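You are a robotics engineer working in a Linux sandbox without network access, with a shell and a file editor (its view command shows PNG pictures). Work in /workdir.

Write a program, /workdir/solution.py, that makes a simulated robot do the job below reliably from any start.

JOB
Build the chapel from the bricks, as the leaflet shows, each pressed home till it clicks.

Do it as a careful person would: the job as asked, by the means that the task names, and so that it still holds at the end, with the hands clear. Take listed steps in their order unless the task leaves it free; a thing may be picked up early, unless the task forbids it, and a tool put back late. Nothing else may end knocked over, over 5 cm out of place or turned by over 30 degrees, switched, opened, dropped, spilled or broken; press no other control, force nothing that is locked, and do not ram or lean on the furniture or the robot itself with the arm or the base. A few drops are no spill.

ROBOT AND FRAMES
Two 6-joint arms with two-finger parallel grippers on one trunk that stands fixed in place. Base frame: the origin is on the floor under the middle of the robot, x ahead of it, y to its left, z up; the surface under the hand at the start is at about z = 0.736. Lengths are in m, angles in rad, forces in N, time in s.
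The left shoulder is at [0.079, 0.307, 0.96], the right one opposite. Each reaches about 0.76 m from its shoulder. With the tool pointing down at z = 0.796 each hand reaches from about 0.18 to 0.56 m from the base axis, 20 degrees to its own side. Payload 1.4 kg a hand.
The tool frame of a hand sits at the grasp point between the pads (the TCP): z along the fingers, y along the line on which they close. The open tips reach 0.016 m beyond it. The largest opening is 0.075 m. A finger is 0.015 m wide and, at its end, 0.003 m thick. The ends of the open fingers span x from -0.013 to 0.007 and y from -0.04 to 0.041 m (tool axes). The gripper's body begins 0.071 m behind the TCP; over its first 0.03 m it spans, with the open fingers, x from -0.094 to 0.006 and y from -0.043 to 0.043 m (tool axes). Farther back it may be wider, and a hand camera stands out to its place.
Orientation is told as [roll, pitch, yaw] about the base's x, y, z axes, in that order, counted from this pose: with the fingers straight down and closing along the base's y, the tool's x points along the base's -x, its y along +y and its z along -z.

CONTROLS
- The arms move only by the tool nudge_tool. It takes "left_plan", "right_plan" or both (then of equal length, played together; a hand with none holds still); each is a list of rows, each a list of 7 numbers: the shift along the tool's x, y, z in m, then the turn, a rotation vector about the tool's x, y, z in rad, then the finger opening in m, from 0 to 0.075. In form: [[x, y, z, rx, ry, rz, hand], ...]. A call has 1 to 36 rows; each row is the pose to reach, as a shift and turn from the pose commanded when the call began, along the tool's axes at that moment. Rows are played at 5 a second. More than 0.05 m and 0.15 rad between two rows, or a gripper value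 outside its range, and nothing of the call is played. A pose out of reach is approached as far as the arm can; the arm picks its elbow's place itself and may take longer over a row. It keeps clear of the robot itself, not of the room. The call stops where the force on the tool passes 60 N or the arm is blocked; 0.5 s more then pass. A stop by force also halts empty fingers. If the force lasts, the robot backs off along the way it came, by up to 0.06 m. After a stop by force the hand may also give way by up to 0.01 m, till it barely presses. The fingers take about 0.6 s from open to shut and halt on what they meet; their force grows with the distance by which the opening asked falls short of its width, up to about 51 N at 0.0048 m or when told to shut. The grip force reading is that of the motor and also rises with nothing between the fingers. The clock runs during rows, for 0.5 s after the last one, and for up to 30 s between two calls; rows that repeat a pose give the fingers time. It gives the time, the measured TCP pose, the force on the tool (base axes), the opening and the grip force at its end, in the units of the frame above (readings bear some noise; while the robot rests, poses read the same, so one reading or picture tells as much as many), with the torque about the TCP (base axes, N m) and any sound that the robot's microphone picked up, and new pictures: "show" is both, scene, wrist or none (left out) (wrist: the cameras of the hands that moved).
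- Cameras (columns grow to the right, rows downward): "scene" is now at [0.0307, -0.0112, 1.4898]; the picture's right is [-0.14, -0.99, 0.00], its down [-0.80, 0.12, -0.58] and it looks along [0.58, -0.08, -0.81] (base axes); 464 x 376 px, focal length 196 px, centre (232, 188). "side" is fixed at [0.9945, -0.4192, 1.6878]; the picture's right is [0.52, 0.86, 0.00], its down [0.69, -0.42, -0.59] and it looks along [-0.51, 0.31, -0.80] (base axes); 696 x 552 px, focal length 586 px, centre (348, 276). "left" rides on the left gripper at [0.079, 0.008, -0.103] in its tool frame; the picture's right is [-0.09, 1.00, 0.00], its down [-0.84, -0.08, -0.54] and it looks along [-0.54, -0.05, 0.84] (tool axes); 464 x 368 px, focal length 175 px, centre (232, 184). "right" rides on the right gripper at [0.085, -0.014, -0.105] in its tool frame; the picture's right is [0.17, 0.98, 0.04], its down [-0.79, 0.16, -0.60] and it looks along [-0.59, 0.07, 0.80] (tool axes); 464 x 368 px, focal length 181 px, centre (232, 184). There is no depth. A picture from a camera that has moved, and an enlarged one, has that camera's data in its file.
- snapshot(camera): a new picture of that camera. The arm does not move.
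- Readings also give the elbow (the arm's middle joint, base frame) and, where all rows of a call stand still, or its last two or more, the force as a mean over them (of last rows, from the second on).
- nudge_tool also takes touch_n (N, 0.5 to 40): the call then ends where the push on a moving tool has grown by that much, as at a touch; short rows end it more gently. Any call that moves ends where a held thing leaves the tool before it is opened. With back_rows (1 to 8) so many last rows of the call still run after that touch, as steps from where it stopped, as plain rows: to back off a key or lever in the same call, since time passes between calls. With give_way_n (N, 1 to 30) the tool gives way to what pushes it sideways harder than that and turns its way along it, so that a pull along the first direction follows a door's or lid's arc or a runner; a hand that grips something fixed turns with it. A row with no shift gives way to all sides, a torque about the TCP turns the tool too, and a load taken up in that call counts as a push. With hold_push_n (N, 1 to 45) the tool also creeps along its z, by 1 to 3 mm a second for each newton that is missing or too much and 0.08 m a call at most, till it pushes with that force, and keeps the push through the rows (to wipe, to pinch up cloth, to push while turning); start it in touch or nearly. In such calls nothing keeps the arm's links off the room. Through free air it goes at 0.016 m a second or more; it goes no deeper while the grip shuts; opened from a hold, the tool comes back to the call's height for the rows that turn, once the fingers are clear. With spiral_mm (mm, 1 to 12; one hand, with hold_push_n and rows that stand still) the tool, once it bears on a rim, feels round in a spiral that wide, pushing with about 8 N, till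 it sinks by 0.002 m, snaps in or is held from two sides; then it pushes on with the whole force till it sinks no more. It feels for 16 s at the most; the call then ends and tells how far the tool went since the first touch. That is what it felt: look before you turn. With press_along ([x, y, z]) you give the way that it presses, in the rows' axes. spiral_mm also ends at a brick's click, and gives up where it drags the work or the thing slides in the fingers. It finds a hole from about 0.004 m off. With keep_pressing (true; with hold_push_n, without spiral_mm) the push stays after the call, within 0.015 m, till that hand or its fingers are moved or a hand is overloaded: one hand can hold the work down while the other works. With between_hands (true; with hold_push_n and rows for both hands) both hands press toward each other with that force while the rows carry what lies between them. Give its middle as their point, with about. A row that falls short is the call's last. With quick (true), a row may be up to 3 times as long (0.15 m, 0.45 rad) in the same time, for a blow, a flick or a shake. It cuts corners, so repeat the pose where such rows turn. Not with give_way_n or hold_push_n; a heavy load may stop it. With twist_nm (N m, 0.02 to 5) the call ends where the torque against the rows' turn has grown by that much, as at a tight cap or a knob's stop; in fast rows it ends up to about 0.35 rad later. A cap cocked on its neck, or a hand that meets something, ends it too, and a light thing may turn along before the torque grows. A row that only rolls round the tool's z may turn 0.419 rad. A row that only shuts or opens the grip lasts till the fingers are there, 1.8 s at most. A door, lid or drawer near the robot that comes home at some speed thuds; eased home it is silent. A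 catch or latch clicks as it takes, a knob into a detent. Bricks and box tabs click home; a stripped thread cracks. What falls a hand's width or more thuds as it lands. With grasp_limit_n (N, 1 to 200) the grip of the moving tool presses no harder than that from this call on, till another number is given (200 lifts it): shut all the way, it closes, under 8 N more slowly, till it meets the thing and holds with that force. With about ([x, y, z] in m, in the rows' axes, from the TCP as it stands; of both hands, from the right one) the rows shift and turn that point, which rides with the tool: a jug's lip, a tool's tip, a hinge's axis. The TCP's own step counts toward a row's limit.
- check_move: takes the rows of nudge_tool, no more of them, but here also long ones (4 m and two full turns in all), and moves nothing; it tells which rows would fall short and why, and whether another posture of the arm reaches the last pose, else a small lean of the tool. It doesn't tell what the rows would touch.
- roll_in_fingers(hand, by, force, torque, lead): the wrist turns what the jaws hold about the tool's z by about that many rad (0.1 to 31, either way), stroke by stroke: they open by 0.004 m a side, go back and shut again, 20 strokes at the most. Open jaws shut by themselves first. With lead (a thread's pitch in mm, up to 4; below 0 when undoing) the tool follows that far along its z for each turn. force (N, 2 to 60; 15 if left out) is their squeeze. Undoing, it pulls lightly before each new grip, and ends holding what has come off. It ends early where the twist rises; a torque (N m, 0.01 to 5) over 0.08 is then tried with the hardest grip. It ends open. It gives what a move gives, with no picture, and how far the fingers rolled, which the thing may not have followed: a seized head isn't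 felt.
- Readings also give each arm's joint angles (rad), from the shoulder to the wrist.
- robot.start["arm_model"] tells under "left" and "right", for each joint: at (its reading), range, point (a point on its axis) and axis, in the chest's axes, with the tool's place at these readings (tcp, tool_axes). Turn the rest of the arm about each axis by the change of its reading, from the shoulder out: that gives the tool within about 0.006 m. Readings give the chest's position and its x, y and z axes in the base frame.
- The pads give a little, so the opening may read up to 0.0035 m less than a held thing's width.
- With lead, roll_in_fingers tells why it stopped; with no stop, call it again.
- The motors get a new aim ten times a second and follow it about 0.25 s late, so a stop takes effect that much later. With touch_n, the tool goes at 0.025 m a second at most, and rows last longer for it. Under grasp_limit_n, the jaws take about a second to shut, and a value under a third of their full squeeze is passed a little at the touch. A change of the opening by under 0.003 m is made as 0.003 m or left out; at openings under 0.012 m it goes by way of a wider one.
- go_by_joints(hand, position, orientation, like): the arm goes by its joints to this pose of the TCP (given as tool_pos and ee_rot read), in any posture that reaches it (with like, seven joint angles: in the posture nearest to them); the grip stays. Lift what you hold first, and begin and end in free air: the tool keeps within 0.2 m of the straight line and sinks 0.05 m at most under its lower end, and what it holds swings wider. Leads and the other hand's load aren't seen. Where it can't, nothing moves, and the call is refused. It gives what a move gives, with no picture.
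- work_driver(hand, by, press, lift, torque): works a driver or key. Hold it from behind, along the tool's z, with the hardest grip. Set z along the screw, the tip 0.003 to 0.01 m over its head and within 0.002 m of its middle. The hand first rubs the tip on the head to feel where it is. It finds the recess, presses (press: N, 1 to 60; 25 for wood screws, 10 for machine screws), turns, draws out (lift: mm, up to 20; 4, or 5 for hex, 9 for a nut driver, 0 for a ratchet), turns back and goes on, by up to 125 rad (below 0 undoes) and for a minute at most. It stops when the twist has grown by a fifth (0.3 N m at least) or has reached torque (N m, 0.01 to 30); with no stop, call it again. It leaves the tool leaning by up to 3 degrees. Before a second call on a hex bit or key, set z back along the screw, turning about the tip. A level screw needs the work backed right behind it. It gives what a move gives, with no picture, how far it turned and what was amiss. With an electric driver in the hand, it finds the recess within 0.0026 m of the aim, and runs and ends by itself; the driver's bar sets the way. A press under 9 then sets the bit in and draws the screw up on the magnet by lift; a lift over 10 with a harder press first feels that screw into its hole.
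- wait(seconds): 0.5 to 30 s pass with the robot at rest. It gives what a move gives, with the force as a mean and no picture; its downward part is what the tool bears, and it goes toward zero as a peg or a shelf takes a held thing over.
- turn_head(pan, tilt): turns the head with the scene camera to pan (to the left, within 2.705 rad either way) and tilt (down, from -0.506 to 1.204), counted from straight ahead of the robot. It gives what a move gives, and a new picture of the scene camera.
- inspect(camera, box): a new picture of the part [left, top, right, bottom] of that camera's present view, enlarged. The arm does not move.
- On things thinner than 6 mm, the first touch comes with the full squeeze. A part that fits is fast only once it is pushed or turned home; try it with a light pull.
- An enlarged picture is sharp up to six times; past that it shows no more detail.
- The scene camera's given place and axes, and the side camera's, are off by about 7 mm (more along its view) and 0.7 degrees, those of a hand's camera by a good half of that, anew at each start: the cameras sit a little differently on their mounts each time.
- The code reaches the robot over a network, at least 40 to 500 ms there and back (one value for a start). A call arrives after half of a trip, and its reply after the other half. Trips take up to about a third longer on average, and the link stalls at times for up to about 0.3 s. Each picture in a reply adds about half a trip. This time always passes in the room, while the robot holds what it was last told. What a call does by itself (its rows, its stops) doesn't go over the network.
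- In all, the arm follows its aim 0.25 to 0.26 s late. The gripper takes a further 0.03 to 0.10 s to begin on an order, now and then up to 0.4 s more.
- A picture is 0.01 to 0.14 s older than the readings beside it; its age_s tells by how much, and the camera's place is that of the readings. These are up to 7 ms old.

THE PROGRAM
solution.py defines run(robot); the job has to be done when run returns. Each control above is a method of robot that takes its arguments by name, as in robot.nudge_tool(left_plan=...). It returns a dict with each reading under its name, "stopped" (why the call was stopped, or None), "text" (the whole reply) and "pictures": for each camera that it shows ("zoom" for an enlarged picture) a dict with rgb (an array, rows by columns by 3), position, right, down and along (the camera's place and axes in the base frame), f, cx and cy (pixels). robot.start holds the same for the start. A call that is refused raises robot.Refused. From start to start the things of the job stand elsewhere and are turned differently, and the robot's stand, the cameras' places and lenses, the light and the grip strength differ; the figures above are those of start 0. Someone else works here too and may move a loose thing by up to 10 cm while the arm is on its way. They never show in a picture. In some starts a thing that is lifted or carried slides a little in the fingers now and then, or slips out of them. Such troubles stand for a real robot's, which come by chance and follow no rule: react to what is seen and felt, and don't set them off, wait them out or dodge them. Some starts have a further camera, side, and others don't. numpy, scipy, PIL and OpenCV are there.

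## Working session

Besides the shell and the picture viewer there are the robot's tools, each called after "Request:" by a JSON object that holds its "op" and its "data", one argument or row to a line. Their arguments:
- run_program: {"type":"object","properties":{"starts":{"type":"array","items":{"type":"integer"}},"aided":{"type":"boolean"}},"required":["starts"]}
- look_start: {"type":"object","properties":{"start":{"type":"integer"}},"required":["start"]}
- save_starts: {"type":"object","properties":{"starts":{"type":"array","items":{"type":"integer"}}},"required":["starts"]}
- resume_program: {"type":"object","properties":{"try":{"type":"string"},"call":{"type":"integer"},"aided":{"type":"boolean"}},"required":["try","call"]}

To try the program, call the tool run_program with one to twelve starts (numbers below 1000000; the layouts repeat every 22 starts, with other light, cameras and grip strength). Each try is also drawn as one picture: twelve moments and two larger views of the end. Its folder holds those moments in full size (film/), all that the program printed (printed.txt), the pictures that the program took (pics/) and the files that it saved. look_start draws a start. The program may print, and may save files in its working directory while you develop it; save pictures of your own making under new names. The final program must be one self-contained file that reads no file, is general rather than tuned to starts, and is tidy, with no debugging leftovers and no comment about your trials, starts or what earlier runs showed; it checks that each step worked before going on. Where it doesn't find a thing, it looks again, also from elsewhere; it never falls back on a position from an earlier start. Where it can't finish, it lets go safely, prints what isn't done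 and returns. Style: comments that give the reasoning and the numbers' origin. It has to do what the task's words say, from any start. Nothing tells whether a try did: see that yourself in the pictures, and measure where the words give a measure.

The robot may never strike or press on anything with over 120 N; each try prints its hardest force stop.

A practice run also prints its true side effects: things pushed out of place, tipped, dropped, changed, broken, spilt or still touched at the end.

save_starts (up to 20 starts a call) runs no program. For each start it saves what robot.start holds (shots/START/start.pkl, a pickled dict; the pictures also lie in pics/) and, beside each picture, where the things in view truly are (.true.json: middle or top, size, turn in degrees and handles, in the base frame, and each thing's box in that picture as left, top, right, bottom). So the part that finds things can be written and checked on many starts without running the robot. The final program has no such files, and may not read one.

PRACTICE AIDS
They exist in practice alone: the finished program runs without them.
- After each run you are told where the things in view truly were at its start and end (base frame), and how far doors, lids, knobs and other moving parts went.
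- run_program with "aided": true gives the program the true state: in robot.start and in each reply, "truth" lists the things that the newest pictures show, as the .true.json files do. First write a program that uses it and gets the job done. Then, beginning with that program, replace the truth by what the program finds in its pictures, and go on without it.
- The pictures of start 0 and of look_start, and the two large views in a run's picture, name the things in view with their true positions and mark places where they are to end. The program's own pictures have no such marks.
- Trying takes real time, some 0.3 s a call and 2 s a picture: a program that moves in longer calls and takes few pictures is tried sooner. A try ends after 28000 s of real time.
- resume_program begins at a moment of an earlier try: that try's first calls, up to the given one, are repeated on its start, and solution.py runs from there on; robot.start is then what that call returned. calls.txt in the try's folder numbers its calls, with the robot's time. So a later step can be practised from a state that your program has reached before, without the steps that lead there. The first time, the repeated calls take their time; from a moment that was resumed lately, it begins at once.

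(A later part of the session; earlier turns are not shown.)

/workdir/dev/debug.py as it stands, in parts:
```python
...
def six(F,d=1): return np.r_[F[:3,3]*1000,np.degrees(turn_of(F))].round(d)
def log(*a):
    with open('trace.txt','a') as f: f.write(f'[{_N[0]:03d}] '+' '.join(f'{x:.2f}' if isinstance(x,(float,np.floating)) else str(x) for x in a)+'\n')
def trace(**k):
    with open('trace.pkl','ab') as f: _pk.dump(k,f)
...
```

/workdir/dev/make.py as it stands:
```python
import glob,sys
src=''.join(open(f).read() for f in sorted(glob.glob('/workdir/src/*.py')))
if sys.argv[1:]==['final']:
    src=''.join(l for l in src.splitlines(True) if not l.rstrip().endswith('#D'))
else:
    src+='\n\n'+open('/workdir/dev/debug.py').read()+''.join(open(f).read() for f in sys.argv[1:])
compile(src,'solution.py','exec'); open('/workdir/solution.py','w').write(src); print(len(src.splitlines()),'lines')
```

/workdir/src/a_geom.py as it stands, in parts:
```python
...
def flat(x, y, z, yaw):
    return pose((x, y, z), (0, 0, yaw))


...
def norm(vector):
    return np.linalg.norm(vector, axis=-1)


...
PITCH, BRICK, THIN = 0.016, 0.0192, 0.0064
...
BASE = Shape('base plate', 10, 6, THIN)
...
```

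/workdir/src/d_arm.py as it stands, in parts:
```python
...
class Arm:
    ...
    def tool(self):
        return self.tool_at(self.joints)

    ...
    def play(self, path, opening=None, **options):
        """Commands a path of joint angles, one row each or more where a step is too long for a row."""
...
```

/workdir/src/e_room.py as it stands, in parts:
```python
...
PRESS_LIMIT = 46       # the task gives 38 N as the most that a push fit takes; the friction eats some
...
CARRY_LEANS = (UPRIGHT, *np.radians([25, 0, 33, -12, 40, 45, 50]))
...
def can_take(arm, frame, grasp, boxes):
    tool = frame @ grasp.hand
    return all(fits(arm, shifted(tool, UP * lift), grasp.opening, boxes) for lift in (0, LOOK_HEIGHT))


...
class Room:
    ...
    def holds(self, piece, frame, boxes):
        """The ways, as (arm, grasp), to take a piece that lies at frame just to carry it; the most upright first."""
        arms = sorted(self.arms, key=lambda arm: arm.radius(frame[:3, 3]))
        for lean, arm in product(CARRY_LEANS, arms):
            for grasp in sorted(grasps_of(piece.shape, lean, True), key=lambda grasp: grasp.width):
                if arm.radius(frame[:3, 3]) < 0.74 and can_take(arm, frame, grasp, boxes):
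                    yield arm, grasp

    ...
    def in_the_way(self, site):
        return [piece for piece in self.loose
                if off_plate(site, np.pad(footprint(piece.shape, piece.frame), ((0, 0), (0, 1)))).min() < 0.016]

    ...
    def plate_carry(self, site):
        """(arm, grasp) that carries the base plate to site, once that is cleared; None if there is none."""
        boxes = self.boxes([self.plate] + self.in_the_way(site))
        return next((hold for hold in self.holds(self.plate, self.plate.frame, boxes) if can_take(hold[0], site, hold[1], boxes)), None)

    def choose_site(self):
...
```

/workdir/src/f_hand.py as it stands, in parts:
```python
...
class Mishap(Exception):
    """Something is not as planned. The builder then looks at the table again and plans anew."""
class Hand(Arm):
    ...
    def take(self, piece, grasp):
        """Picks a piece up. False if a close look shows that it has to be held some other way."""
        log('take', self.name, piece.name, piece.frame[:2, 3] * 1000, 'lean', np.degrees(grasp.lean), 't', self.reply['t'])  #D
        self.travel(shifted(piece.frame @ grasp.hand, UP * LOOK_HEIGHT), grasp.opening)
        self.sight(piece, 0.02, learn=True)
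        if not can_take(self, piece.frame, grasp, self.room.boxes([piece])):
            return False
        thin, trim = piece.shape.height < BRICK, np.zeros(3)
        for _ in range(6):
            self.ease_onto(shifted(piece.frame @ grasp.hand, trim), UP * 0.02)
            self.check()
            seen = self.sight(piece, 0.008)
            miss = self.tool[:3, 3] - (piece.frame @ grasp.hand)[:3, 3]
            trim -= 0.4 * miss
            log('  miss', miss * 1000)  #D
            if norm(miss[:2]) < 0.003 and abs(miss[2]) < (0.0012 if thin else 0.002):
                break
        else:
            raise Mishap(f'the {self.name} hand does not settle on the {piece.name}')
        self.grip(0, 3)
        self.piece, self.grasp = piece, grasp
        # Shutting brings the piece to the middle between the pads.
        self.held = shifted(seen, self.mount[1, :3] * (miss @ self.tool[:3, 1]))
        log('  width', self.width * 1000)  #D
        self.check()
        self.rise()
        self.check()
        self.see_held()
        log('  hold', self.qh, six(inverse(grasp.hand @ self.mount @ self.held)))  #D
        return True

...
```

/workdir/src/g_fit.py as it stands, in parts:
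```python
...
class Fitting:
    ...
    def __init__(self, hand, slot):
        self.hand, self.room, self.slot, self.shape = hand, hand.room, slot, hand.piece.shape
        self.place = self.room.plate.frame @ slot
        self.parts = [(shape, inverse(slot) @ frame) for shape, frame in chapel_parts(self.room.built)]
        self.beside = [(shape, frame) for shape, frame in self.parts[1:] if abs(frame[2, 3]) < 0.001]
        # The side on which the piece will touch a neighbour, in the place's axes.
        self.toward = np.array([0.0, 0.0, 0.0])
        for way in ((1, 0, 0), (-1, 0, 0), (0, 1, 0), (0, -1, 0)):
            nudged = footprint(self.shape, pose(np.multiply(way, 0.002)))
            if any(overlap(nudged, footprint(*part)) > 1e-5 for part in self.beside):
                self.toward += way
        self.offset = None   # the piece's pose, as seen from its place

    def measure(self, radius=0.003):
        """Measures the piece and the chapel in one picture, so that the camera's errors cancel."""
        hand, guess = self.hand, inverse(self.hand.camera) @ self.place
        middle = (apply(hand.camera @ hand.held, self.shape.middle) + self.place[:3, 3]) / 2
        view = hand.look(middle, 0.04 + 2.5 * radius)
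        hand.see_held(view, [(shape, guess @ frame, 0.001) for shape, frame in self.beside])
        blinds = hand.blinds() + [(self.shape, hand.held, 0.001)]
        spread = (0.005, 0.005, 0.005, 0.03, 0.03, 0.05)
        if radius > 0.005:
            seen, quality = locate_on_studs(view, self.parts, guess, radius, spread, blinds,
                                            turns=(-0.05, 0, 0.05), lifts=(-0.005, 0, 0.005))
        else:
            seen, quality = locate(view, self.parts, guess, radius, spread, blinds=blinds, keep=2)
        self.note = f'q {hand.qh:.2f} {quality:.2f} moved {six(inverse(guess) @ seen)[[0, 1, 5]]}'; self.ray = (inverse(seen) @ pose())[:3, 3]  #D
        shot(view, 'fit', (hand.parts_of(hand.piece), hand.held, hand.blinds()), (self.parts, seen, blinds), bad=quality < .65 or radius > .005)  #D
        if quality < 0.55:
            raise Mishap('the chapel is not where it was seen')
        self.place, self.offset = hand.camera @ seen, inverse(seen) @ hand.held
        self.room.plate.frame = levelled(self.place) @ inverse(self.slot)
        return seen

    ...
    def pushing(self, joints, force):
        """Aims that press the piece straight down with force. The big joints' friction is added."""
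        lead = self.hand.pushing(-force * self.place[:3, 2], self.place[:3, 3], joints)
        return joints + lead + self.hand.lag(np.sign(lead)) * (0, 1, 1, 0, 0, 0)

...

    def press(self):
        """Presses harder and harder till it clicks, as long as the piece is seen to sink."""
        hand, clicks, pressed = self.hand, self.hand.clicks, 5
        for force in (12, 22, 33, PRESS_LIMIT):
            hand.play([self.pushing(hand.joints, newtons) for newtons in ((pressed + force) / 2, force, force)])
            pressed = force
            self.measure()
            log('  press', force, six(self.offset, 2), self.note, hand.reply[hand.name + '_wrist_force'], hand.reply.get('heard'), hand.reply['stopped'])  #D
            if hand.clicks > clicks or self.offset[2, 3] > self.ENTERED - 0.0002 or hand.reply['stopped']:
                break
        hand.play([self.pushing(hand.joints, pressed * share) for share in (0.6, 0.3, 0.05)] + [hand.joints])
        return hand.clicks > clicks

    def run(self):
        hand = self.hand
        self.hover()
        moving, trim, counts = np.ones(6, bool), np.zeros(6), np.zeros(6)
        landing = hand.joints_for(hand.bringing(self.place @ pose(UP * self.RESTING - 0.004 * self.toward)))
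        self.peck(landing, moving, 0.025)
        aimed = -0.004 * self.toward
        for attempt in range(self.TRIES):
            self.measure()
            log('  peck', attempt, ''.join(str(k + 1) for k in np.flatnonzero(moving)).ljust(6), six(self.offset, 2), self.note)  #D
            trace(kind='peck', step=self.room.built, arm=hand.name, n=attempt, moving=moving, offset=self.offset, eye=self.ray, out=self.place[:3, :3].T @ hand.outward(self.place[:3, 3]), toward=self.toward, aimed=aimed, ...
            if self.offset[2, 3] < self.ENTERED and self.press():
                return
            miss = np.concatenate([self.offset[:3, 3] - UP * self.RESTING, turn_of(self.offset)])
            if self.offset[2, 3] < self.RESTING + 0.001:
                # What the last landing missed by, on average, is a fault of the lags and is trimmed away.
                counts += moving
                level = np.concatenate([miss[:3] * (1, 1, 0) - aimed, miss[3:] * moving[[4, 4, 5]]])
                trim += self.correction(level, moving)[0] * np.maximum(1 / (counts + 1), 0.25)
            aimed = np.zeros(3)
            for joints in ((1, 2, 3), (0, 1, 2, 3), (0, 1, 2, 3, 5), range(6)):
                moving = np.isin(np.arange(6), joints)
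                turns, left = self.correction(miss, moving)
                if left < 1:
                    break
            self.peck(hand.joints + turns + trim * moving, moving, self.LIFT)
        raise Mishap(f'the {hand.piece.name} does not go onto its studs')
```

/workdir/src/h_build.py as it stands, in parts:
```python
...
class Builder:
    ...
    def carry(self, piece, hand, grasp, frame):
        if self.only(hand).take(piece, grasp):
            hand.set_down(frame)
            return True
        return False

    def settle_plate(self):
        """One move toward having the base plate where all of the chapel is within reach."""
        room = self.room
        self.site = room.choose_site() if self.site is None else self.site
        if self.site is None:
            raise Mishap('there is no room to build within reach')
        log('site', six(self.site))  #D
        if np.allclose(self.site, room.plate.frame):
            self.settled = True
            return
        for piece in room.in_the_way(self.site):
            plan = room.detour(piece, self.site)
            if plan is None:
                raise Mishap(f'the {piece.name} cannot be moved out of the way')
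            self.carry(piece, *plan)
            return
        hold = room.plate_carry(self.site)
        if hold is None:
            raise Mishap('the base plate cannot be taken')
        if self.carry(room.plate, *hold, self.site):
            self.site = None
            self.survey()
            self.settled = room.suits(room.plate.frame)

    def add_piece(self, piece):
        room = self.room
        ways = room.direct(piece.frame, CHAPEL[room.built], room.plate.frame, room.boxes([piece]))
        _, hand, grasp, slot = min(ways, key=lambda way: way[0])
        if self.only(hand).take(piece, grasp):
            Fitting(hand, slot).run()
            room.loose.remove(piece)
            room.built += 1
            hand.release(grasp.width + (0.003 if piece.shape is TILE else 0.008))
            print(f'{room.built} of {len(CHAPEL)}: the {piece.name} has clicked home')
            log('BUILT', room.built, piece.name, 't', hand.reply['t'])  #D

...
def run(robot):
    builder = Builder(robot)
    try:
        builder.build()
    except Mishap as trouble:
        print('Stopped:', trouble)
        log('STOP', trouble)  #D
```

View /workdir/tmp/a.png

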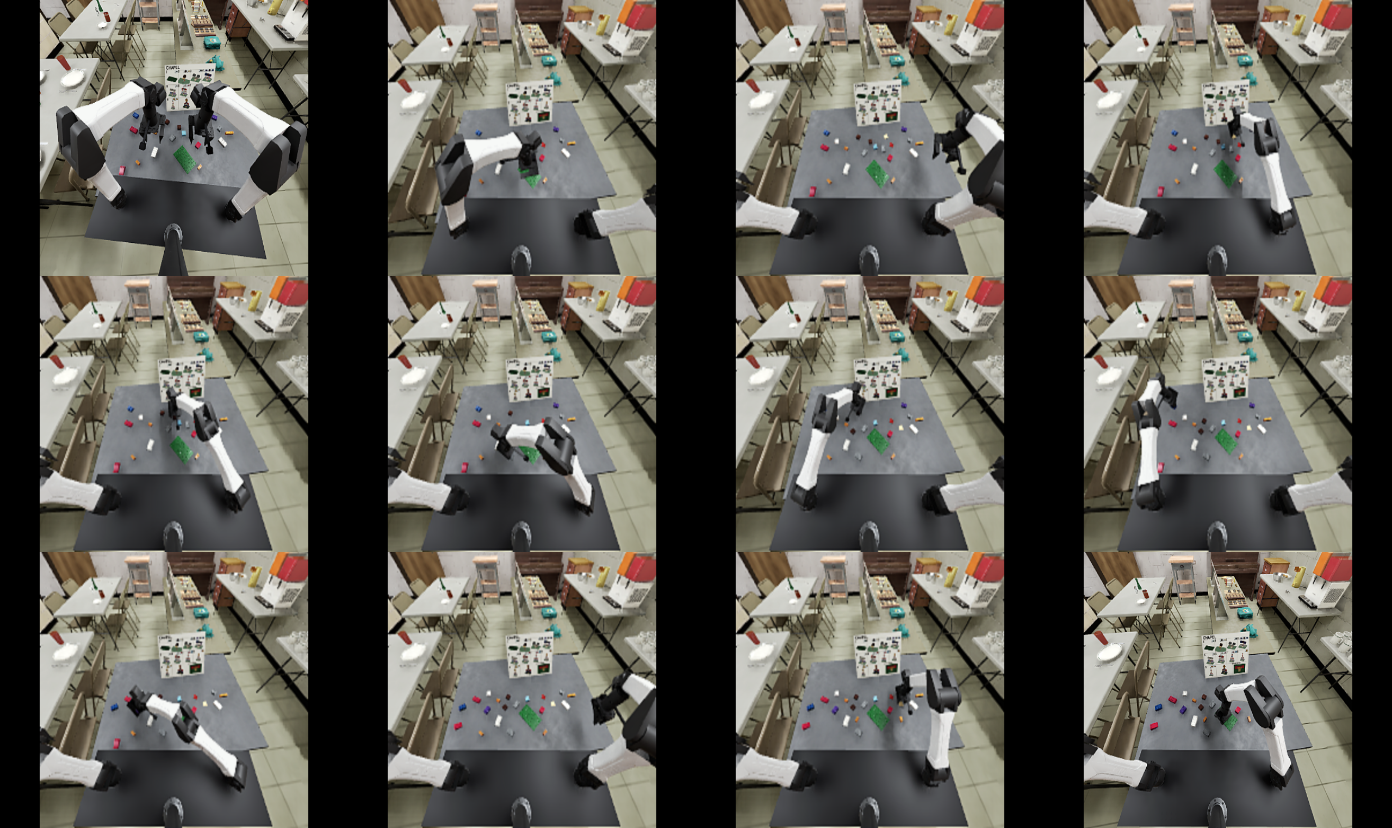

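```bash
cd /workdir; python3 - <<'E'
s=open('src/g_fit.py').read()
s=s.replace('''        self.offset = None   # the piece's pose, as seen from its place
''','''        self.offset = None   # the piece's pose, as seen from its place
        self.clicks = hand.clicks
''')
a=s.index('    def press(self):'); b=s.index('    def run(self):')
s=s[:a]+'''    def press(self):
        """Presses harder and harder till it clicks, as long as the piece is seen to sink."""
        hand, unloaded, pressed = self.hand, self.place, 5
        for force in (12, 22, 33, PRESS_LIMIT):
            hand.play([self.pushing(hand.joints, newtons) for newtons in ((pressed + force) / 2, force, force)])
            pressed = force
            self.measure(0.005)
            log('  press', force, six(self.offset, 2), self.note, hand.reply[hand.name + '_wrist_force'], hand.clicks - self.clicks, hand.reply['stopped'])  #D
            trace(kind='press', step=self.room.built, arm=hand.name, force=force, offset=self.offset, eye=self.ray, clicks=hand.clicks - self.clicks)  #D
            home = hand.clicks > self.clicks and self.offset[2, 3] < 0.001
            if home or self.offset[2, 3] > self.ENTERED - 0.0002 or hand.reply['stopped']:
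                break
        hand.play([self.pushing(hand.joints, pressed * share) for share in (0.6, 0.3, 0.05)] + [hand.joints])
        self.place = unloaded   # the links bend under load, which the readings do not tell
        self.measure(0.005)
        log('  relaxed', six(self.offset, 2), self.note)  #D
        return home

'''+s[b:]
s=s.replace("six(self.offset, 2), self.note)  #D\n            trace(kind='peck'","six(self.offset, 2), self.note, hand.clicks - self.clicks)  #D\n            trace(kind='peck'")
s=s.replace("bad=quality < .65 or radius > .005","bad=0")
open('src/g_fit.py','w').write(s)

s=open('src/e_room.py').read()
s=s.replace('''        for lean, arm in product(CARRY_LEANS, arms):
''','''        # Stood upright, the fingers' slanted edges would come down on the base plate's studs.
        for lean, arm in product([lean for lean in CARRY_LEANS if lean > 0 or piece.shape is not BASE], arms):
''')
s=s.replace('''        """(arm, grasp) that carries the base plate to site, once that is cleared; None if there is none."""
        boxes = self.boxes([self.plate] + self.in_the_way(site))
        return next((hold for hold in self.holds(self.plate, self.plate.frame, boxes) if can_take(hold[0], site, hold[1], boxes)), None)
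''','''        """(arm, grasp, pose) that carries the bare base plate to site, either way round, once that is cleared. Or None."""
        boxes = self.boxes([self.plate] + self.in_the_way(site))
        return next(((arm, grasp, frame) for arm, grasp in self.holds(self.plate, self.plate.frame, boxes)
                     for frame in (site, site @ flat(0, 0, 0, np.pi)) if can_take(arm, frame, grasp, boxes)), None)
''')
open('src/e_room.py','w').write(s)

s=open('src/h_build.py').read()
s=s.replace('''        hold = room.plate_carry(self.site)
        if hold is None:
            raise Mishap('the base plate cannot be taken')
        if self.carry(room.plate, *hold, self.site):''','''        plan = room.plate_carry(self.site)
        if plan is None:
            raise Mishap('the base plate cannot be taken')
        if self.carry(room.plate, *plan):''')
s=s.replace("'t', hand.reply['t'])  #D","'t', hand.reply['t'], 'clicks', hand.clicks)  #D")
open('src/h_build.py','w').write(s)

s=open('src/f_hand.py').read()
s=s.replace('''            trim -= 0.4 * miss
            log('  miss', miss * 1000)  #D
            if norm(miss[:2]) < 0.003 and abs(miss[2]) < (0.0012 if thin else 0.002):
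                break
''','''            trim -= 0.25 * miss
            across = miss @ self.tool[:3, 1]
            along = norm((miss - across * self.tool[:3, 1])[:2])
            log('  miss', along * 1000, across * 1000, miss[2] * 1000)  #D
            if along < 0.003 and abs(across) < 0.4 * (grasp.opening - grasp.width) / 2 + 0.001 and low < miss[2] < high:
                break
''')
s=s.replace("thin, trim = piece.shape.height < BRICK, np.zeros(3)","trim, (low, high) = np.zeros(3), (-0.0012, 0.0015) if piece.shape.height < BRICK else (-0.002, 0.0035)")
s=s.replace("self.mount[1, :3] * (miss @ self.tool[:3, 1]))","self.mount[1, :3] * across)")
open('src/f_hand.py','w').write(s)
E
python3 dev/make.py; python3 tmp/p1.py $(seq 0 21) | cut -c1-100
```

```text
1795 lines
0 site [ 0.3  -0.08] -90 ['l', 'r'] move 0.27 clear 1 detours [40, 15, 25, 40] [] t 0 0
1 site [0.39 0.  ] -135 ['r'] move 0.13 clear 1 detours [15, 33, 33, 40, 33] [('red 2x3 sloped brick
2 site [0.37 0.02] -135 ['r'] move 0.04 clear 0 detours [25, 33, 33] [] t 0 0
3 site [0.33 0.04] -135 ['l'] move 0.27 clear 0 detours [40, 45, 25, 25, 25, 25, 25, 45] [] t 0 0
4 site [0.32 0.06] -45 [] move 0.12 clear 0 detours [40, 33, 25, 15, 40, 45, 45, 25, 0, 45] [] t 0 0
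5 site [ 0.37 -0.02] -45 ['l'] move 0.10 clear 1 detours [40, 25, 40] [('yellow 1x2 brick', [np.floa
6 site [ 0.34 -0.02] -135 ['r'] move 0.05 clear 0 detours [25, 25, 25, 25, 33, -12, 0] [] t 0 0
7 site [ 0.3  -0.04] -90 ['l', 'r'] move 0.24 clear 1 detours [33, 25, 15, 25, 45, 15, 25] [] t 0 0
8 site [0.3  0.08] -105 ['l', 'r'] move 0.32 clear 1 detours [50, 33, 15, 15, 50, 25] [('grey 2x3 br
9 site [ 0.3  -0.08] -90 ['l', 'r'] move 0.05 clear 0 detours [0, 25] [('red 2x3 sloped brick', [np.
10 site [ 0.37 -0.02] -45 ['l'] move 0.08 clear 1 detours [25, 15, 40, 33, 15, 25] [] t 0 0
11 site [ 0.31 -0.06] -60 ['l', 'r'] move 0.31 clear 0 detours [25, 15, 15, 40, 45] [('brown 2x2 bri
12 site [0.3  0.06] -105 ['l', 'r'] move 0.22 clear 0 detours [50, 15, 25, 33, 25] [('red 2x3 sloped
13 site [ 0.33 -0.02] -135 [] move 0.29 clear 1 detours [25, 40, 25, 33, 33] [('grey 2x3 brick', [np
14 site [ 0.3  -0.08] -90 ['l', 'r'] move 0.06 clear 1 detours [40, 33, 45] [] t 0 0
15 site [0.39 0.  ] -45 ['l'] move 0.09 clear 1 detours [33, 40, 25, 40, 25] [] t 0 0
16 site [ 0.33 -0.06] -135 [] move 0.02 clear 0 detours [25, 33, 40, 40, 15, 33, 25, 33] [('brown 2x
17 site [ 0.37 -0.02] -45 ['l'] move 0.11 clear 0 detours [25, 33, 40, 15, 40, 25, 33, 45] [('light 
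18 site [0.36 0.  ] -135 ['r'] move 0.25 clear 0 detours [40, 15, 0, 25, 40, 40] [] t 0 0
19 site [0.31 0.  ] -120 ['l', 'r'] move 0.27 clear 0 detours [25, 33, 45, 15, 25] [] t 0 0
20 site [ 0.33 -0.06] -135 [] move 0.13 clear 1 detours [25, 25, 25, 45, 25, 15, 40, 25] [] t 0 0
21 site [ 0.37 -0.02] -45 ['l'] move 0.10 clear 2 detours [15, 33, -12, 40, 15, 25] [] t 0 0
```

Request:
{"op": "run_program", "data": {
  "starts": [28,36,29,32],
  "aided": true
}}

```text
start 28: the program ran to its end; ended at 160 s after 96 calls; force stops 0; side effects: none; picture: runs/021_start28/film.png
truly, at the start (base frame, m): green base plate middle [0.322, -0.058, 0.748], turned -136.0 degrees; beige two-by-two building tile middle [0.594, -0.147, 0.746], turned -73.0 degrees; brown two-by-two brick middle [0.544, -0.005, 0.755], turned 7.0 degrees; grey two-by-three brick middle [0.457, 0.044, 0.755], turned -41.0 degrees; grey two-by-three brick middle [0.484, -0.115, 0.755], turned 1.0 degrees; blue two-by-three brick middle [0.618, 0.398, 0.755], turned -115.0 degrees; brown two-by-two brick middle [0.582, 0.103, 0.755], turned -117.0 degrees; purple two-by-three brick middle [0.656, -0.321, 0.755], turned 70.0 degrees; white two-by-four brick middle [0.343, 0.176, 0.755], turned -12.0 degrees; white two-by-four brick middle [0.455, -0.362, 0.755], turned 41.0 degrees; red two-by-three sloped brick middle [0.421, -0.164, 0.755], turned -37.0 degrees; white two-by-two brick middle [0.542, 0.286, 0.755], turned 90.0 degrees; red two-by-three sloped brick middle [0.215, 0.391, 0.755], turned 178.0 degrees; light blue two-by-two brick middle [0.499, -0.047, 0.755], turned 99.0 degrees; red two-by-two building plate middle [0.522, -0.19, 0.748], turned 71.0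 degrees; yellow one-by-two brick middle [0.487, 0.197, 0.755], turned 66.0 degrees
truly, at the end (base frame, m): green base plate middle [0.322, -0.058, 0.748], turned -136.0 degrees; beige two-by-two building tile middle [0.469, -0.264, 0.746], turned -84.0 degrees; brown two-by-two brick middle [0.436, 0.134, 0.755], turned 49.0 degrees; grey two-by-three brick middle [0.508, 0.103, 0.755], turned -44.0 degrees; grey two-by-three brick middle [0.277, 0.076, 0.755], turned 59.0 degrees; blue two-by-three brick middle [0.618, 0.398, 0.755], turned -115.0 degrees; brown two-by-two brick middle [0.53, 0.124, 0.759], turned 46.0 degrees; purple two-by-three brick middle [0.656, -0.321, 0.755], turned 70.0 degrees; white two-by-four brick middle [0.343, 0.176, 0.755], turned -12.0 degrees; white two-by-four brick middle [0.455, -0.362, 0.755], turned 41.0 degrees; red two-by-three sloped brick middle [0.421, -0.164, 0.755], turned -37.0 degrees; white two-by-two brick middle [0.542, 0.286, 0.755], turned 90.0 degrees; red two-by-three sloped brick middle [0.215, 0.391, 0.755], turned 178.0 degrees; light blue two-by-two brick middle [0.499, -0.047, 0.755], turned 99.0 degrees; red two-by-two building plate middle [0.522, -0.19, 0.748], turned 71.0 degrees; yellow one-by-two brick middle [0.487, 0.197, 0.755], turned 66.0 degrees
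Stopped: the brown 2x2 brick is not where it was seen

start 36: the program ran to its end; ended at 431 s after 258 calls; force stops 0; side effects: chapel is still touched; picture: runs/021_start36/film.png
truly, at the start (base frame, m): green base plate middle [0.293, -0.137, 0.749], turned 148.0 degrees; beige two-by-two building tile middle [0.273, -0.232, 0.747], turned -152.0 degrees; brown two-by-two brick middle [0.593, 0.238, 0.756], turned 59.0 degrees; grey two-by-three brick middle [0.395, -0.217, 0.756], turned 139.0 degrees; grey two-by-three brick middle [0.324, -0.004, 0.756], turned -124.0 degrees; blue two-by-three brick middle [0.668, 0.314, 0.756], turned 44.0 degrees; brown two-by-two brick middle [0.334, 0.144, 0.756], turned 34.0 degrees; purple two-by-three brick middle [0.517, -0.14, 0.756], turned 164.0 degrees; white two-by-four brick middle [0.434, -0.097, 0.756], turned 12.0 degrees; white two-by-four brick middle [0.645, 0.119, 0.756], turned -18.0 degrees; red two-by-three sloped brick middle [0.479, -0.444, 0.756], turned 57.0 degrees; white two-by-two brick middle [0.548, -0.331, 0.756], turned 122.0 degrees; red two-by-three sloped brick middle [0.597, -0.11, 0.756], turned -61.0 degrees; light blue two-by-two brick middle [0.427, -0.019, 0.756], turned 147.0 degrees; red two-by-two building plate middle [0.59, -0.26, 0.749], turned 113.0 degrees; yellow one-by-two brick middle [0.501, 0.084, 0.756], turned -29.0 degrees
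truly, at the end (base frame, m): green base plate middle [0.313, -0.072, 0.749], turned -130.0 degrees; beige two-by-two building tile middle [0.3, -0.061, 0.754], turned 50.0 degrees; brown two-by-two brick middle [0.593, 0.238, 0.756], turned 59.0 degrees; grey two-by-three brick middle [0.254, 0.067, 0.756], turned -116.0 degrees; grey two-by-three brick middle [0.392, 0.071, 0.756], turned -131.0 degrees; blue two-by-three brick middle [0.496, 0.411, 0.756], turned 15.0 degrees; brown two-by-two brick middle [0.323, -0.083, 0.766], turned 50.0 degrees; purple two-by-three brick middle [0.449, 0.146, 0.756], turned -130.0 degrees; white two-by-four brick middle [0.434, -0.097, 0.756], turned 12.0 degrees; white two-by-four brick middle [0.437, 0.25, 0.756], turned -7.0 degrees; red two-by-three sloped brick middle [0.479, -0.444, 0.756], turned 57.0 degrees; white two-by-two brick middle [0.548, -0.331, 0.756], turned 122.0 degrees; red two-by-three sloped brick middle [0.517, -0.171, 0.756], turned -46.0 degrees; light blue two-by-two brick middle [0.427, -0.019, 0.756], turned 147.0 degrees; red two-by-two building plate middle [0.59, -0.26, 0.749], turned 113.0 degrees; yellow one-by-two brick middle [0.501, 0.084, 0.756], turned -29.0 degrees
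1 of 18: the beige 2x2 tile has clicked home
Stopped: the chapel is not where it was seen

start 29: the program ran to its end; ended at 40 s after 29 calls; force stops 0; side effects: none; picture: runs/021_start29/film.png
truly, at the start (base frame, m): green base plate middle [0.498, 0.095, 0.754], turned 74.0 degrees; beige two-by-two building tile middle [0.607, 0.054, 0.752], turned 153.0 degrees; brown two-by-two brick middle [0.304, 0.082, 0.761], turned 84.0 degrees; grey two-by-three brick middle [0.283, -0.264, 0.761], turned -45.0 degrees; grey two-by-three brick middle [0.575, -0.072, 0.761], turned 58.0 degrees; blue two-by-three brick middle [0.574, -0.168, 0.761], turned 22.0 degrees; brown two-by-two brick middle [0.62, 0.343, 0.761], turned -22.0 degrees; purple two-by-three brick middle [0.25, 0.469, 0.761], turned 156.0 degrees; white two-by-four brick middle [0.368, 0.494, 0.761], turned -111.0 degrees; white two-by-four brick middle [0.707, 0.304, 0.761], turned -154.0 degrees; red two-by-three sloped brick middle [0.501, 0.249, 0.761], turned 59.0 degrees; white two-by-two brick middle [0.563, 0.418, 0.761], turned 45.0 degrees; red two-by-three sloped brick middle [0.582, -0.267, 0.761], turned 98.0 degrees; light blue two-by-two brick middle [0.467, -0.116, 0.761], turned 148.0 degrees; red two-by-two building plate middle [0.44, -0.053, 0.754], turned 55.0 degrees; yellow one-by-two brick middle [0.384, 0.164, 0.761], turned 113.0 degrees
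truly, at the end (base frame, m): green base plate middle [0.498, 0.095, 0.754], turned 74.0 degrees; beige two-by-two building tile middle [0.607, 0.054, 0.752], turned 153.0 degrees; brown two-by-two brick middle [0.304, 0.082, 0.761], turned 84.0 degrees; grey two-by-three brick middle [0.283, -0.264, 0.761], turned -45.0 degrees; grey two-by-three brick middle [0.575, -0.072, 0.761], turned 58.0 degrees; blue two-by-three brick middle [0.574, -0.168, 0.761], turned 22.0 degrees; brown two-by-two brick middle [0.62, 0.343, 0.761], turned -22.0 degrees; purple two-by-three brick middle [0.25, 0.469, 0.761], turned 156.0 degrees; white two-by-four brick middle [0.368, 0.494, 0.761], turned -111.0 degrees; white two-by-four brick middle [0.707, 0.304, 0.761], turned -154.0 degrees; red two-by-three sloped brick middle [0.501, 0.249, 0.761], turned 59.0 degrees; white two-by-two brick middle [0.563, 0.418, 0.761], turned 45.0 degrees; red two-by-three sloped brick middle [0.582, -0.267, 0.761], turned 98.0 degrees; light blue two-by-two brick middle [0.467, -0.116, 0.761], turned 148.0 degrees; red two-by-two building plate middle [0.44, -0.053, 0.754], turned 55.0 degrees; yellow one-by-two brick middle [0.384, 0.164, 0.761], turned 113.0 degrees
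Stopped: the right arm finds no clear way

start 32: the program ran to its end; ended at 507 s after 356 calls; force stops 0; side effects: chapel is still touched; chapel is still touched; picture: runs/021_start32/film.png
truly, at the start (base frame, m): green base plate middle [0.457, -0.04, 0.746], turned 95.0 degrees; beige two-by-two building tile middle [0.576, -0.09, 0.744], turned -27.0 degrees; brown two-by-two brick middle [0.487, -0.418, 0.753], turned 171.0 degrees; grey two-by-three brick middle [0.559, -0.152, 0.753], turned -11.0 degrees; grey two-by-three brick middle [0.491, 0.201, 0.753], turned -124.0 degrees; blue two-by-three brick middle [0.594, 0.267, 0.753], turned -92.0 degrees; brown two-by-two brick middle [0.36, 0.111, 0.753], turned -10.0 degrees; purple two-by-three brick middle [0.37, -0.174, 0.753], turned -152.0 degrees; white two-by-four brick middle [0.462, 0.283, 0.753], turned -41.0 degrees; white two-by-four brick middle [0.338, 0.012, 0.753], turned 113.0 degrees; red two-by-three sloped brick middle [0.696, -0.13, 0.753], turned 19.0 degrees; white two-by-two brick middle [0.258, 0.186, 0.753], turned -169.0 degrees; red two-by-three sloped brick middle [0.486, -0.342, 0.753], turned 161.0 degrees; light blue two-by-two brick middle [0.4, 0.193, 0.753], turned -169.0 degrees; red two-by-two building plate middle [0.666, -0.223, 0.746], turned 40.0 degrees; yellow one-by-two brick middle [0.307, 0.345, 0.753], turned 13.0 degrees
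truly, at the end (base frame, m): green base plate middle [0.382, -0.013, 0.746], turned -136.0 degrees; beige two-by-two building tile middle [0.337, -0.035, 0.751], turned -46.0 degrees; brown two-by-two brick middle [0.487, -0.418, 0.753], turned 171.0 degrees; grey two-by-three brick middle [0.559, -0.152, 0.753], turned -11.0 degrees; grey two-by-three brick middle [0.491, 0.201, 0.753], turned -124.0 degrees; blue two-by-three brick middle [0.358, 0.282, 0.753], turned -92.0 degrees; brown two-by-two brick middle [0.36, 0.111, 0.753], turned -10.0 degrees; purple two-by-three brick middle [0.37, -0.174, 0.753], turned -152.0 degrees; white two-by-four brick middle [0.462, 0.283, 0.753], turned -41.0 degrees; white two-by-four brick middle [0.259, 0.091, 0.753], turned 96.0 degrees; red two-by-three sloped brick middle [0.5, -0.217, 0.753], turned 12.0 degrees; white two-by-two brick middle [0.258, 0.186, 0.753], turned -169.0 degrees; red two-by-three sloped brick middle [0.486, -0.342, 0.753], turned 161.0 degrees; light blue two-by-two brick middle [0.4, 0.193, 0.753], turned -169.0 degrees; red two-by-two building plate middle [0.379, -0.335, 0.746], turned -8.0 degrees; yellow one-by-two brick middle [0.443, -0.094, 0.753], turned -134.0 degrees
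Stopped: the chapel is not where it was seen
```

```bash
cd /workdir; tail -22 runs/021_start28/trace.txt | cut -c1-200; echo; grep -A70 "take.*tile" runs/021_start36/trace.txt | grep "peck\|press\|hover\|relax\|STOP\|BUILT\|TEXT\|hold" | cut -c1-200; echo; tail -4 runs/021_start29/trace.txt;  echo; grep "peck\|press\|hover\|relax\|STOP\|BUILT\|TEXT" runs/021_start32/trace.txt | cut -c1-200
```

```text
[012]   held 0.90 [-1.2  0.1  0.8  0.2 -0.  -1.1]
[013]   hold 0.90 [ 1.5 -0.1 -2.3  0.3  0.9  0.6]
[013] set down brown 2x2 brick [420. 140.]
[013]   sight brown 2x2 brick 0.95 [ 2.3  1.2  0.8 -0.3 -1.2 -0. ]
[014] take right grey 2x3 brick [ 470.45 -112.54] lean 14.82 t 109.10
[014]   sight grey 2x3 brick 0.93 [-0.2  2.3 -1.4 -0.2 -0.8  0.4]
[015]   sight grey 2x3 brick 0.92 [-0.4  0.5  0.3 -0.2 -0.5 -0.1]
[016]   miss 1.37 -0.13 -0.64
[016]   width 30.60
[016]   hold 0.91 [-1.4 -0.1 -0.8  0.5  0.8 -0. ]
[016] set down grey 2x3 brick [260.  80.]
[016]   sight grey 2x3 brick 0.93 [ 0.4 -0.   1.5 -0.1 -0.8  0. ]
[017] take left brown 2x2 brick [569.83 105.05] lean 25.00 t 36.90
[017]   sight brown 2x2 brick 0.94 [ 5.7  3.4 -3.2 -0.4 -0.6 -0.2]
[018]   sight brown 2x2 brick 0.92 [-0.4  0.1  0.3 -1.2 -0.9  0.6]
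[019]   miss 1.97 0.05 0.81
[019]   width 30.60
[019]   hold 0.93 [-0.1  1.8  0.   0.2  0.7 -0.6]
[019] set down brown 2x2 brick [500. 120.]
[019]   sight brown 2x2 brick 0.34 [-10.5   8.9 -11.8  -0.    3.1   0.3]
[020] STOP the brown 2x2 brick is not where it was seen
[020] END real 161.00 cpu 16.60

[043]   hold 0.98 [-0.1  1.2 -0.9  0.3  0.6 -1.1]
[044]   hover [-1.2  3.3 31.3 -0.   0.6 -0.4] q 0.96 0.94 moved [ 0.2 -2.   0.1] tilt [0.03 0.37]
[045]   peck 0 123456 [ 2.36 -0.34  3.45 -0.34 -0.65 -0.  ] q 0.99 0.94 moved [-0.6 -0.3 -0.1] 0
[046]   press 12 [ 2.41 -0.23  3.53 -0.33 -0.66  0.17] q 0.99 0.93 moved [ 0.9 -0.6  0. ] [0.8, -0.4, 14.9] 0 None
[047]   relaxed [ 2.34 -0.34  3.46 -0.4  -0.39 -0.04] q 0.99 0.93 moved [-0.2  0.8 -0.2]
[048]   peck 1 1234   [-1.58 -0.43  3.62 -0.4   0.16 -0.03] q 0.99 0.94 moved [ 0.4 -0.6 -0. ] 0
[049]   peck 2 1234   [-0.85  0.26  3.73 -0.34  0.42 -0.32] q 0.99 0.93 moved [-0.2 -1.1  0.1] 0
[050]   peck 3 1234   [ 0.12 -0.95  2.2  -0.5   0.41  0.01] q 0.99 0.94 moved [-0.3  0.5 -0.4] 0
[051]   press 12 [ 0.16 -0.64 -0.33 -0.24  0.24  0.23] q 0.99 0.93 moved [ 1.  -0.2 -0. ] [0.8, 0.1, 11.6] 1 None
[052]   relaxed [ 0.1  -0.66 -0.36 -0.3   0.4  -0.01] q 0.99 0.93 moved [-0.5  0.5 -0.1]
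[052] BUILT 1 beige 2x2 tile t 377.40 clicks 1
[054]   hold 0.85 [ 0.2 -0.8 -0.3 -0.6 -0.4  0.2]
[055]   hover [-8.5 -1.4 37.9 -0.4  0.6 -6.2] q 0.88 0.93 moved [ 3.9 -4.7  5.4] tilt [ 0.18 -0.04]
[056]   peck 0 123456 [ 4.37 -4.04  3.14 -0.12 -0.22  0.56] q 0.89 0.94 moved [-3.1  1.7 -0.3] 0
[057]   press 12 [ 4.36 -3.88  3.2   0.01 -0.13  0.45] q 0.88 0.93 moved [0.8 0.3 0.1] [1.3, -0.2, 14.0] 0 None
[058]   press 22 [ 4.31 -3.87  3.2   0.06 -0.01  0.14] q 0.89 0.94 moved [0.8 2.9 0.1] [0.7, 0.3, 23.8] 0 None
[059]   press 33 [ 4.23 -3.65  3.46 -0.08  0.21  0.04] q 0.87 0.93 moved [0.7 3.8 0.1] [1.7, 0.4, 32.9] 0 None
[060]   relaxed [ 4.32 -3.23  3.67  0.15  0.27  0.35] q 0.89 0.93 moved [ 0.5 -0.9  0.1]
[061]   peck 1 1234   [ 0.56  1.42  5.36  0.61 -0.7   0.27] q 0.90 0.93 moved [-0.8 -0.1  0. ] 0
[062]   peck 2 1234   [-1.35  0.64  5.4   0.16 -0.49 -0.12] q 0.88 0.93 moved [-0.6 -0.5  0.1] 0
[063]   peck 3 1234   [-1.95 -1.1   3.11 -0.45 -0.24 -0.42] q 0.88 0.93 moved [-0.3  0.2  0. ] 0
[064]   press 12 [-2.03 -0.79  3.27 -0.2  -0.1  -0.61] q 0.89 0.93 moved [0.3 0.9 0.1] [2.2, -2.2, 16.9] 0 None
[065]   press 22 [-1.82 -0.73  3.3  -0.15 -0.52  0.03] q 0.89 0.93 moved [0.7 3.4 0.1] [0.9, -1.6, 23.5] 0 None
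[066] STOP the chapel is not where it was seen

[003] bearings right True 0.91 [ 18.8 -12.1  -2.8  -3.6  -2.6  -0.8]
[004] bearings right True 0.94 [ 1.2 -0.2 -0.7 -0.2 -0.3  0.3]
[005] STOP the right arm finds no clear way
[005] END real 46.05 cpu 10.75

[049]   hover [48.9  2.8 32.6  0.5  0.   1.4] q 0.97 0.95 moved [-47.4   1.5   0.1] tilt [0.24 0.04]
[050]   peck 0 123456 [-1.74 -3.14  3.7   0.16  0.11 -0.37] q 0.98 0.78 moved [-0.8  2.5  0.3] 0
[051]   peck 1 1234   [ 0.07  3.    3.65  0.13 -0.17  0.53] q 0.97 0.80 moved [ 0.2 -0.8 -0.1] 0
[052]   peck 2 1234   [ 0.59  0.11  2.67 -0.02  0.02  0.08] q 0.98 0.80 moved [0.1 0.2 0. ] 0
[053]   press 12 [ 0.1   0.    0.2   0.07 -0.15  0.1 ] q 0.98 0.75 moved [-1.2  1.1  0.1] [1.4, 1.2, 14.9] 0 None
[054]   press 22 [ 0.62  0.07 -0.49  0.04 -0.39  0.21] q 0.98 0.77 moved [-3.7  1.4  0.2] [1.4, -0.2, 26.1] 0 None
[055]   press 33 [ 0.57  0.06 -0.45  0.2  -0.35  0.38] q 0.98 0.78 moved [-3.9  2.   0.2] [1.7, -0.2, 34.3] 0 None
[056]   press 46 [ 0.59  0.11 -0.48  0.02 -0.26  0.35] q 0.98 0.76 moved [-1.6  1.8  0.3] [1.5, -0.5, 45.1] 0 None
[057]   relaxed [ 0.73  0.12 -0.58  0.29 -0.37  0.35] q 0.98 0.74 moved [0.1 0.3 0.1]
[058]   peck 3 234    [ 0.53  0.14 -0.34  0.17  0.09  0.24] q 0.98 0.79 moved [-1.2  0.1  0. ] 0
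[059]   press 12 [ 0.25  0.06 -0.13  0.18  0.15  0.3 ] q 0.98 0.76 moved [-1.1  0.9  0.1] [1.0, 0.1, 14.9] 0 None
[060]   press 22 [-15.68   0.09  -0.2   -0.02   0.02   0.28] q 0.98 0.79 moved [11.9  1.7  0.1] [0.2, -1.0, 26.0] 0 None
[061]   press 33 [-31.84   0.06  -0.12   0.05   0.06   0.22] q 0.98 0.84 moved [11.4  2.5  0.4] [3.8, 1.7, 33.7] 0 None
[062]   press 46 [-47.81   0.07  -0.13   0.3   -0.03   0.36] q 0.98 0.95 moved [13.5  2.9  0.3] [5.3, 4.2, 44.6] 0 None
[063]   relaxed [ 0.22  0.07 -0.16  0.16  0.    0.18] q 0.98 0.75 moved [-0.   1.3  0.3]
[064]   peck 4 234    [ 0.14  0.04 -0.05  0.29  0.17  0.18] q 0.98 0.80 moved [-2.5 -0.1 -0. ] 0
[065]   press 12 [ 0.29  0.1  -0.15  0.22  0.05  0.4 ] q 0.98 0.76 moved [-1.   0.9  0.2] [1.8, -0.1, 15.0] 0 None
[066]   press 22 [-15.72   0.08  -0.18  -0.01   0.06   0.27] q 0.98 0.79 moved [11.9  1.3  0.1] [-0.3, -0.7, 25.9] 0 None
[067]   press 33 [-15.19   0.15  -0.62   0.34  -0.18   0.34] q 0.98 0.83 moved [-4.8  2.1  0.3] [3.4, 0.7, 34.1] 0 None
[068]   press 46 [-15.69   0.01  -0.25  -0.04  -0.03   0.27] q 0.98 0.83 moved [-1.6  1.1  0.1] [4.2, 2.6, 44.5] 0 None
[069]   relaxed [ 0.33  0.08 -0.24  0.44 -0.02  0.38] q 0.99 0.75 moved [0.3 0.1 0.1]
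[070]   peck 5 234    [ 0.47  0.09 -0.29  0.09  0.07  0.26] q 0.98 0.80 moved [-1.8  0.  -0. ] 0
[071]   press 12 [ 0.64  0.15 -0.44  0.38 -0.11  0.42] q 0.98 0.75 moved [-0.9  0.7  0.1] [0.8, -0.2, 14.6] 0 None
[072]   press 22 [ 0.15  0.02 -0.07 -0.06  0.09  0.11] q 0.98 0.78 moved [-4.8  1.2  0.2] [0.6, -0.3, 26.5] 0 None
[073]   press 33 [-15.89   0.03  -0.09   0.16   0.06   0.4 ] q 0.98 0.78 moved [13.1  1.1  0.1] [1.0, 0.0, 34.5] 0 None
[074]   press 46 [-15.39   0.14  -0.48   0.22  -0.17   0.42] q 0.98 0.83 moved [-2.9  2.2  0.3] [4.0, 2.6, 46.0] 0 None
[075]   relaxed [ 0.35  0.1  -0.24  0.48 -0.07  0.37] q 0.98 0.75 moved [0.3 0.6 0.1]
[076]   peck 6 234    [ 0.49  0.1  -0.3   0.18  0.05  0.26] q 0.98 0.79 moved [-1.  -0.4 -0.1] 0
[077]   press 12 [ 0.47  0.09 -0.29  0.05 -0.08  0.25] q 0.98 0.76 moved [-1.1 -0.3 -0. ] [1.5, -1.2, 14.4] 0 None
[078]   press 22 [ 0.46  0.13 -0.33  0.14  0.01  0.51] q 0.98 0.77 moved [-3.6  0.8  0. ] [0.8, -0.4, 25.4] 0 None
[079]   press 33 [-15.59   0.07  -0.33   0.19  -0.14   0.36] q 0.98 0.79 moved [12.8  2.   0.2] [0.8, 0.2, 34.6] 0 None
[080]   press 46 [-15.35   0.14  -0.51   0.31  -0.2    0.43] q 0.98 0.83 moved [-2.9  2.3  0.3] [3.2, 3.7, 45.9] 0 None
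[081]   relaxed [ 0.51  0.08 -0.36  0.36 -0.15  0.38] q 0.98 0.75 moved [0.2 0.6 0.2]
[082]   peck 7 234    [ 0.51  0.1  -0.32  0.12  0.22  0.35] q 0.98 0.80 moved [-1.5 -0.3 -0. ] 0
[083]   press 12 [ 0.44  0.07 -0.29 -0.02  0.16  0.2 ] q 0.98 0.76 moved [-1.3  0.8  0.1] [0.1, -0.5, 14.0] 0 None
[084]   press 22 [-15.6    0.11  -0.26   0.32   0.08   0.45] q 0.98 0.79 moved [11.4  0.3 -0. ] [1.2, -0.3, 26.2] 0 None
[085]   press 33 [-31.62   0.07  -0.29   0.23  -0.03   0.38] q 0.98 0.84 moved [12.   2.   0.2] [2.7, 1.6, 34.5] 0 None
[086]   press 46 [-31.51   0.11  -0.37   0.35  -0.14   0.51] q 0.98 0.85 moved [-2.5  3.6  0.6] [4.1, 3.3, 45.7] 0 None
[087]   relaxed [ 0.43  0.11 -0.31  0.35 -0.09  0.43] q 0.98 0.75 moved [0.  0.8 0.1]
[088]   peck 8 234    [ 0.36  0.09 -0.18  0.32  0.13  0.46] q 0.98 0.79 moved [-1.6 -0.4  0. ] 0
[089]   press 12 [ 0.41  0.07 -0.25  0.22  0.07  0.33] q 0.98 0.75 moved [-0.8  0.7  0.2] [0.1, 0.3, 15.4] 0 None
[090]   press 22 [-15.45   0.09  -0.39   0.27  -0.02   0.46] q 0.98 0.79 moved [12.1  0.3  0.1] [0.8, -0.8, 26.1] 0 None
[091]   press 33 [-15.6    0.05  -0.27   0.05   0.01   0.33] q 0.98 0.83 moved [-4.5  1.9  0.3] [2.2, 0.8, 32.7] 0 None
[092]   press 46 [-31.44   0.14  -0.45   0.24  -0.13   0.47] q 0.98 0.82 moved [14.3  2.5  0.3] [4.3, 1.6, 45.8] 0 None
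[093]   relaxed [ 0.1   0.02 -0.07  0.21  0.11  0.25] q 0.98 0.75 moved [0.4 0.3 0.2]
[094]   peck 9 234    [ 0.62  0.12 -0.4   0.23  0.01  0.32] q 0.98 0.80 moved [-2.9 -1.4 -0.2] 0
[095]   press 12 [ 0.27  0.05 -0.13  0.09  0.11  0.34] q 0.98 0.76 moved [-0.8  0.5  0.1] [2.2, 1.1, 15.0] 0 None
[096]   press 22 [ 0.36  0.07 -0.26  0.11  0.02  0.31] q 0.98 0.77 moved [-3.7  0.9  0.2] [1.7, -0.1, 25.0] 0 None
[097]   press 33 [ 0.2   0.1  -0.13  0.18  0.1   0.48] q 0.98 0.78 moved [-3.6  2.1  0.3] [0.6, -0.4, 33.7] 0 None
[098]   press 46 [ 0.35  0.16 -0.27  0.36 -0.    0.74] q 0.98 0.76 moved [-2.3  2.3  0.3] [1.9, 0.3, 46.3] 0 None
[099]   relaxed [ 0.23  0.09 -0.18  0.48  0.08  0.5 ] q 0.98 0.75 moved [0.6 1.3 0.3]
[100]   peck 10 1234   [ 0.44  0.09 -0.27  0.19  0.2   0.22] q 0.98 0.80 moved [-2.1 -0.3 -0. ] 0
[101]   press 12 [ 0.6   0.11 -0.4   0.28 -0.02  0.46] q 0.98 0.76 moved [-1.   0.7  0.1] [0.2, -1.0, 16.6] 0 None
[102]   press 22 [ 0.16  0.18 -0.06  0.52  0.16  0.79] q 0.98 0.77 moved [-3.6  1.3  0.2] [0.5, 0.1, 25.3] 0 None
[103]   press 33 [-15.5    0.21  -0.39   0.51  -0.1    0.63] q 0.98 0.78 moved [13.   0.7  0. ] [1.9, 0.4, 35.4] 0 None
[104]   press 46 [-31.55   0.22  -0.34   0.61  -0.11   0.87] q 0.98 0.83 moved [12.7  2.6  0.4] [2.9, 2.6, 45.2] 0 None
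[105]   relaxed [ 0.89  0.16 -0.73  0.54 -0.29  0.57] q 0.98 0.75 moved [0.3 1.  0.2]
[106]   peck 11 1234   [ 0.63  0.15 -0.42  0.37  0.17  0.45] q 0.98 0.80 moved [-2.1  0.4  0.1] 0
[107]   press 12 [ 0.64  0.15 -0.41  0.22  0.08  0.37] q 0.98 0.76 moved [-0.9  0.8  0.1] [0.3, 0.1, 15.0] 0 None
[108]   press 22 [ 0.14  0.14 -0.03  0.61  0.3   0.62] q 0.98 0.77 moved [-3.6  1.3  0.2] [0.5, -0.6, 24.5] 0 None
[109]   press 33 [-15.77   0.13  -0.16   0.34  -0.02   0.57] q 0.98 0.79 moved [13.3  1.4  0.1] [1.5, 0.5, 36.4] 0 None
[110]   press 46 [-15.54   0.19  -0.33   0.37  -0.06   0.63] q 0.98 0.83 moved [-3.4  2.1  0.3] [4.3, 2.3, 46.2] 0 None
[111]   relaxed [ 0.27  0.16 -0.18  0.53 -0.11  0.76] q 0.98 0.75 moved [0.  1.3 0.2]
[112]   peck 12 12346  [ 0.42  0.13 -0.22  0.77  0.14  0.54] q 0.98 0.80 moved [-1.7  0.2 -0.8] 0
[113]   press 12 [ 0.2   0.23 -0.02  0.92  0.17  0.87] q 0.98 0.76 moved [-0.7  0.1 -0.1] [1.2, -0.1, 17.2] 0 None
[114]   press 22 [ 0.58  0.18 -0.39  0.6  -0.04  0.51] q 0.98 0.77 moved [-3.7  0.9  0. ] [-0.1, -0.4, 25.5] 0 None
[115]   press 33 [-15.77   0.11  -0.08   0.27  -0.     0.45] q 0.98 0.79 moved [12.7  1.7  0.2] [0.6, 1.4, 32.9] 0 None
[116]   press 46 [-15.57   0.1   -0.33   0.19  -0.21   0.49] q 0.98 0.82 moved [-3.   2.8  0.3] [4.0, 1.0, 45.2] 0 None
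[117]   relaxed [ 0.25  0.18 -0.19  0.81 -0.09  0.87] q 0.98 0.75 moved [0.3 0.3 0.2]
[118]   peck 13 123456 [ 0.5   0.2  -0.31  0.7   0.12  0.77] q 0.98 0.80 moved [-3.2 -0.7 -1.3] 0
[119]   press 12 [ 0.29  0.22 -0.12  0.27  0.16  0.89] q 0.98 0.76 moved [-1.   0.3  0. ] [1.3, -0.8, 14.8] 0 None
[120]   press 22 [-15.71   0.13  -0.09   0.04   0.14   0.56] q 0.98 0.79 moved [12.5  0.6  0. ] [0.5, 0.3, 24.4] 0 None
[121] STOP the chapel is not where it was seen
```

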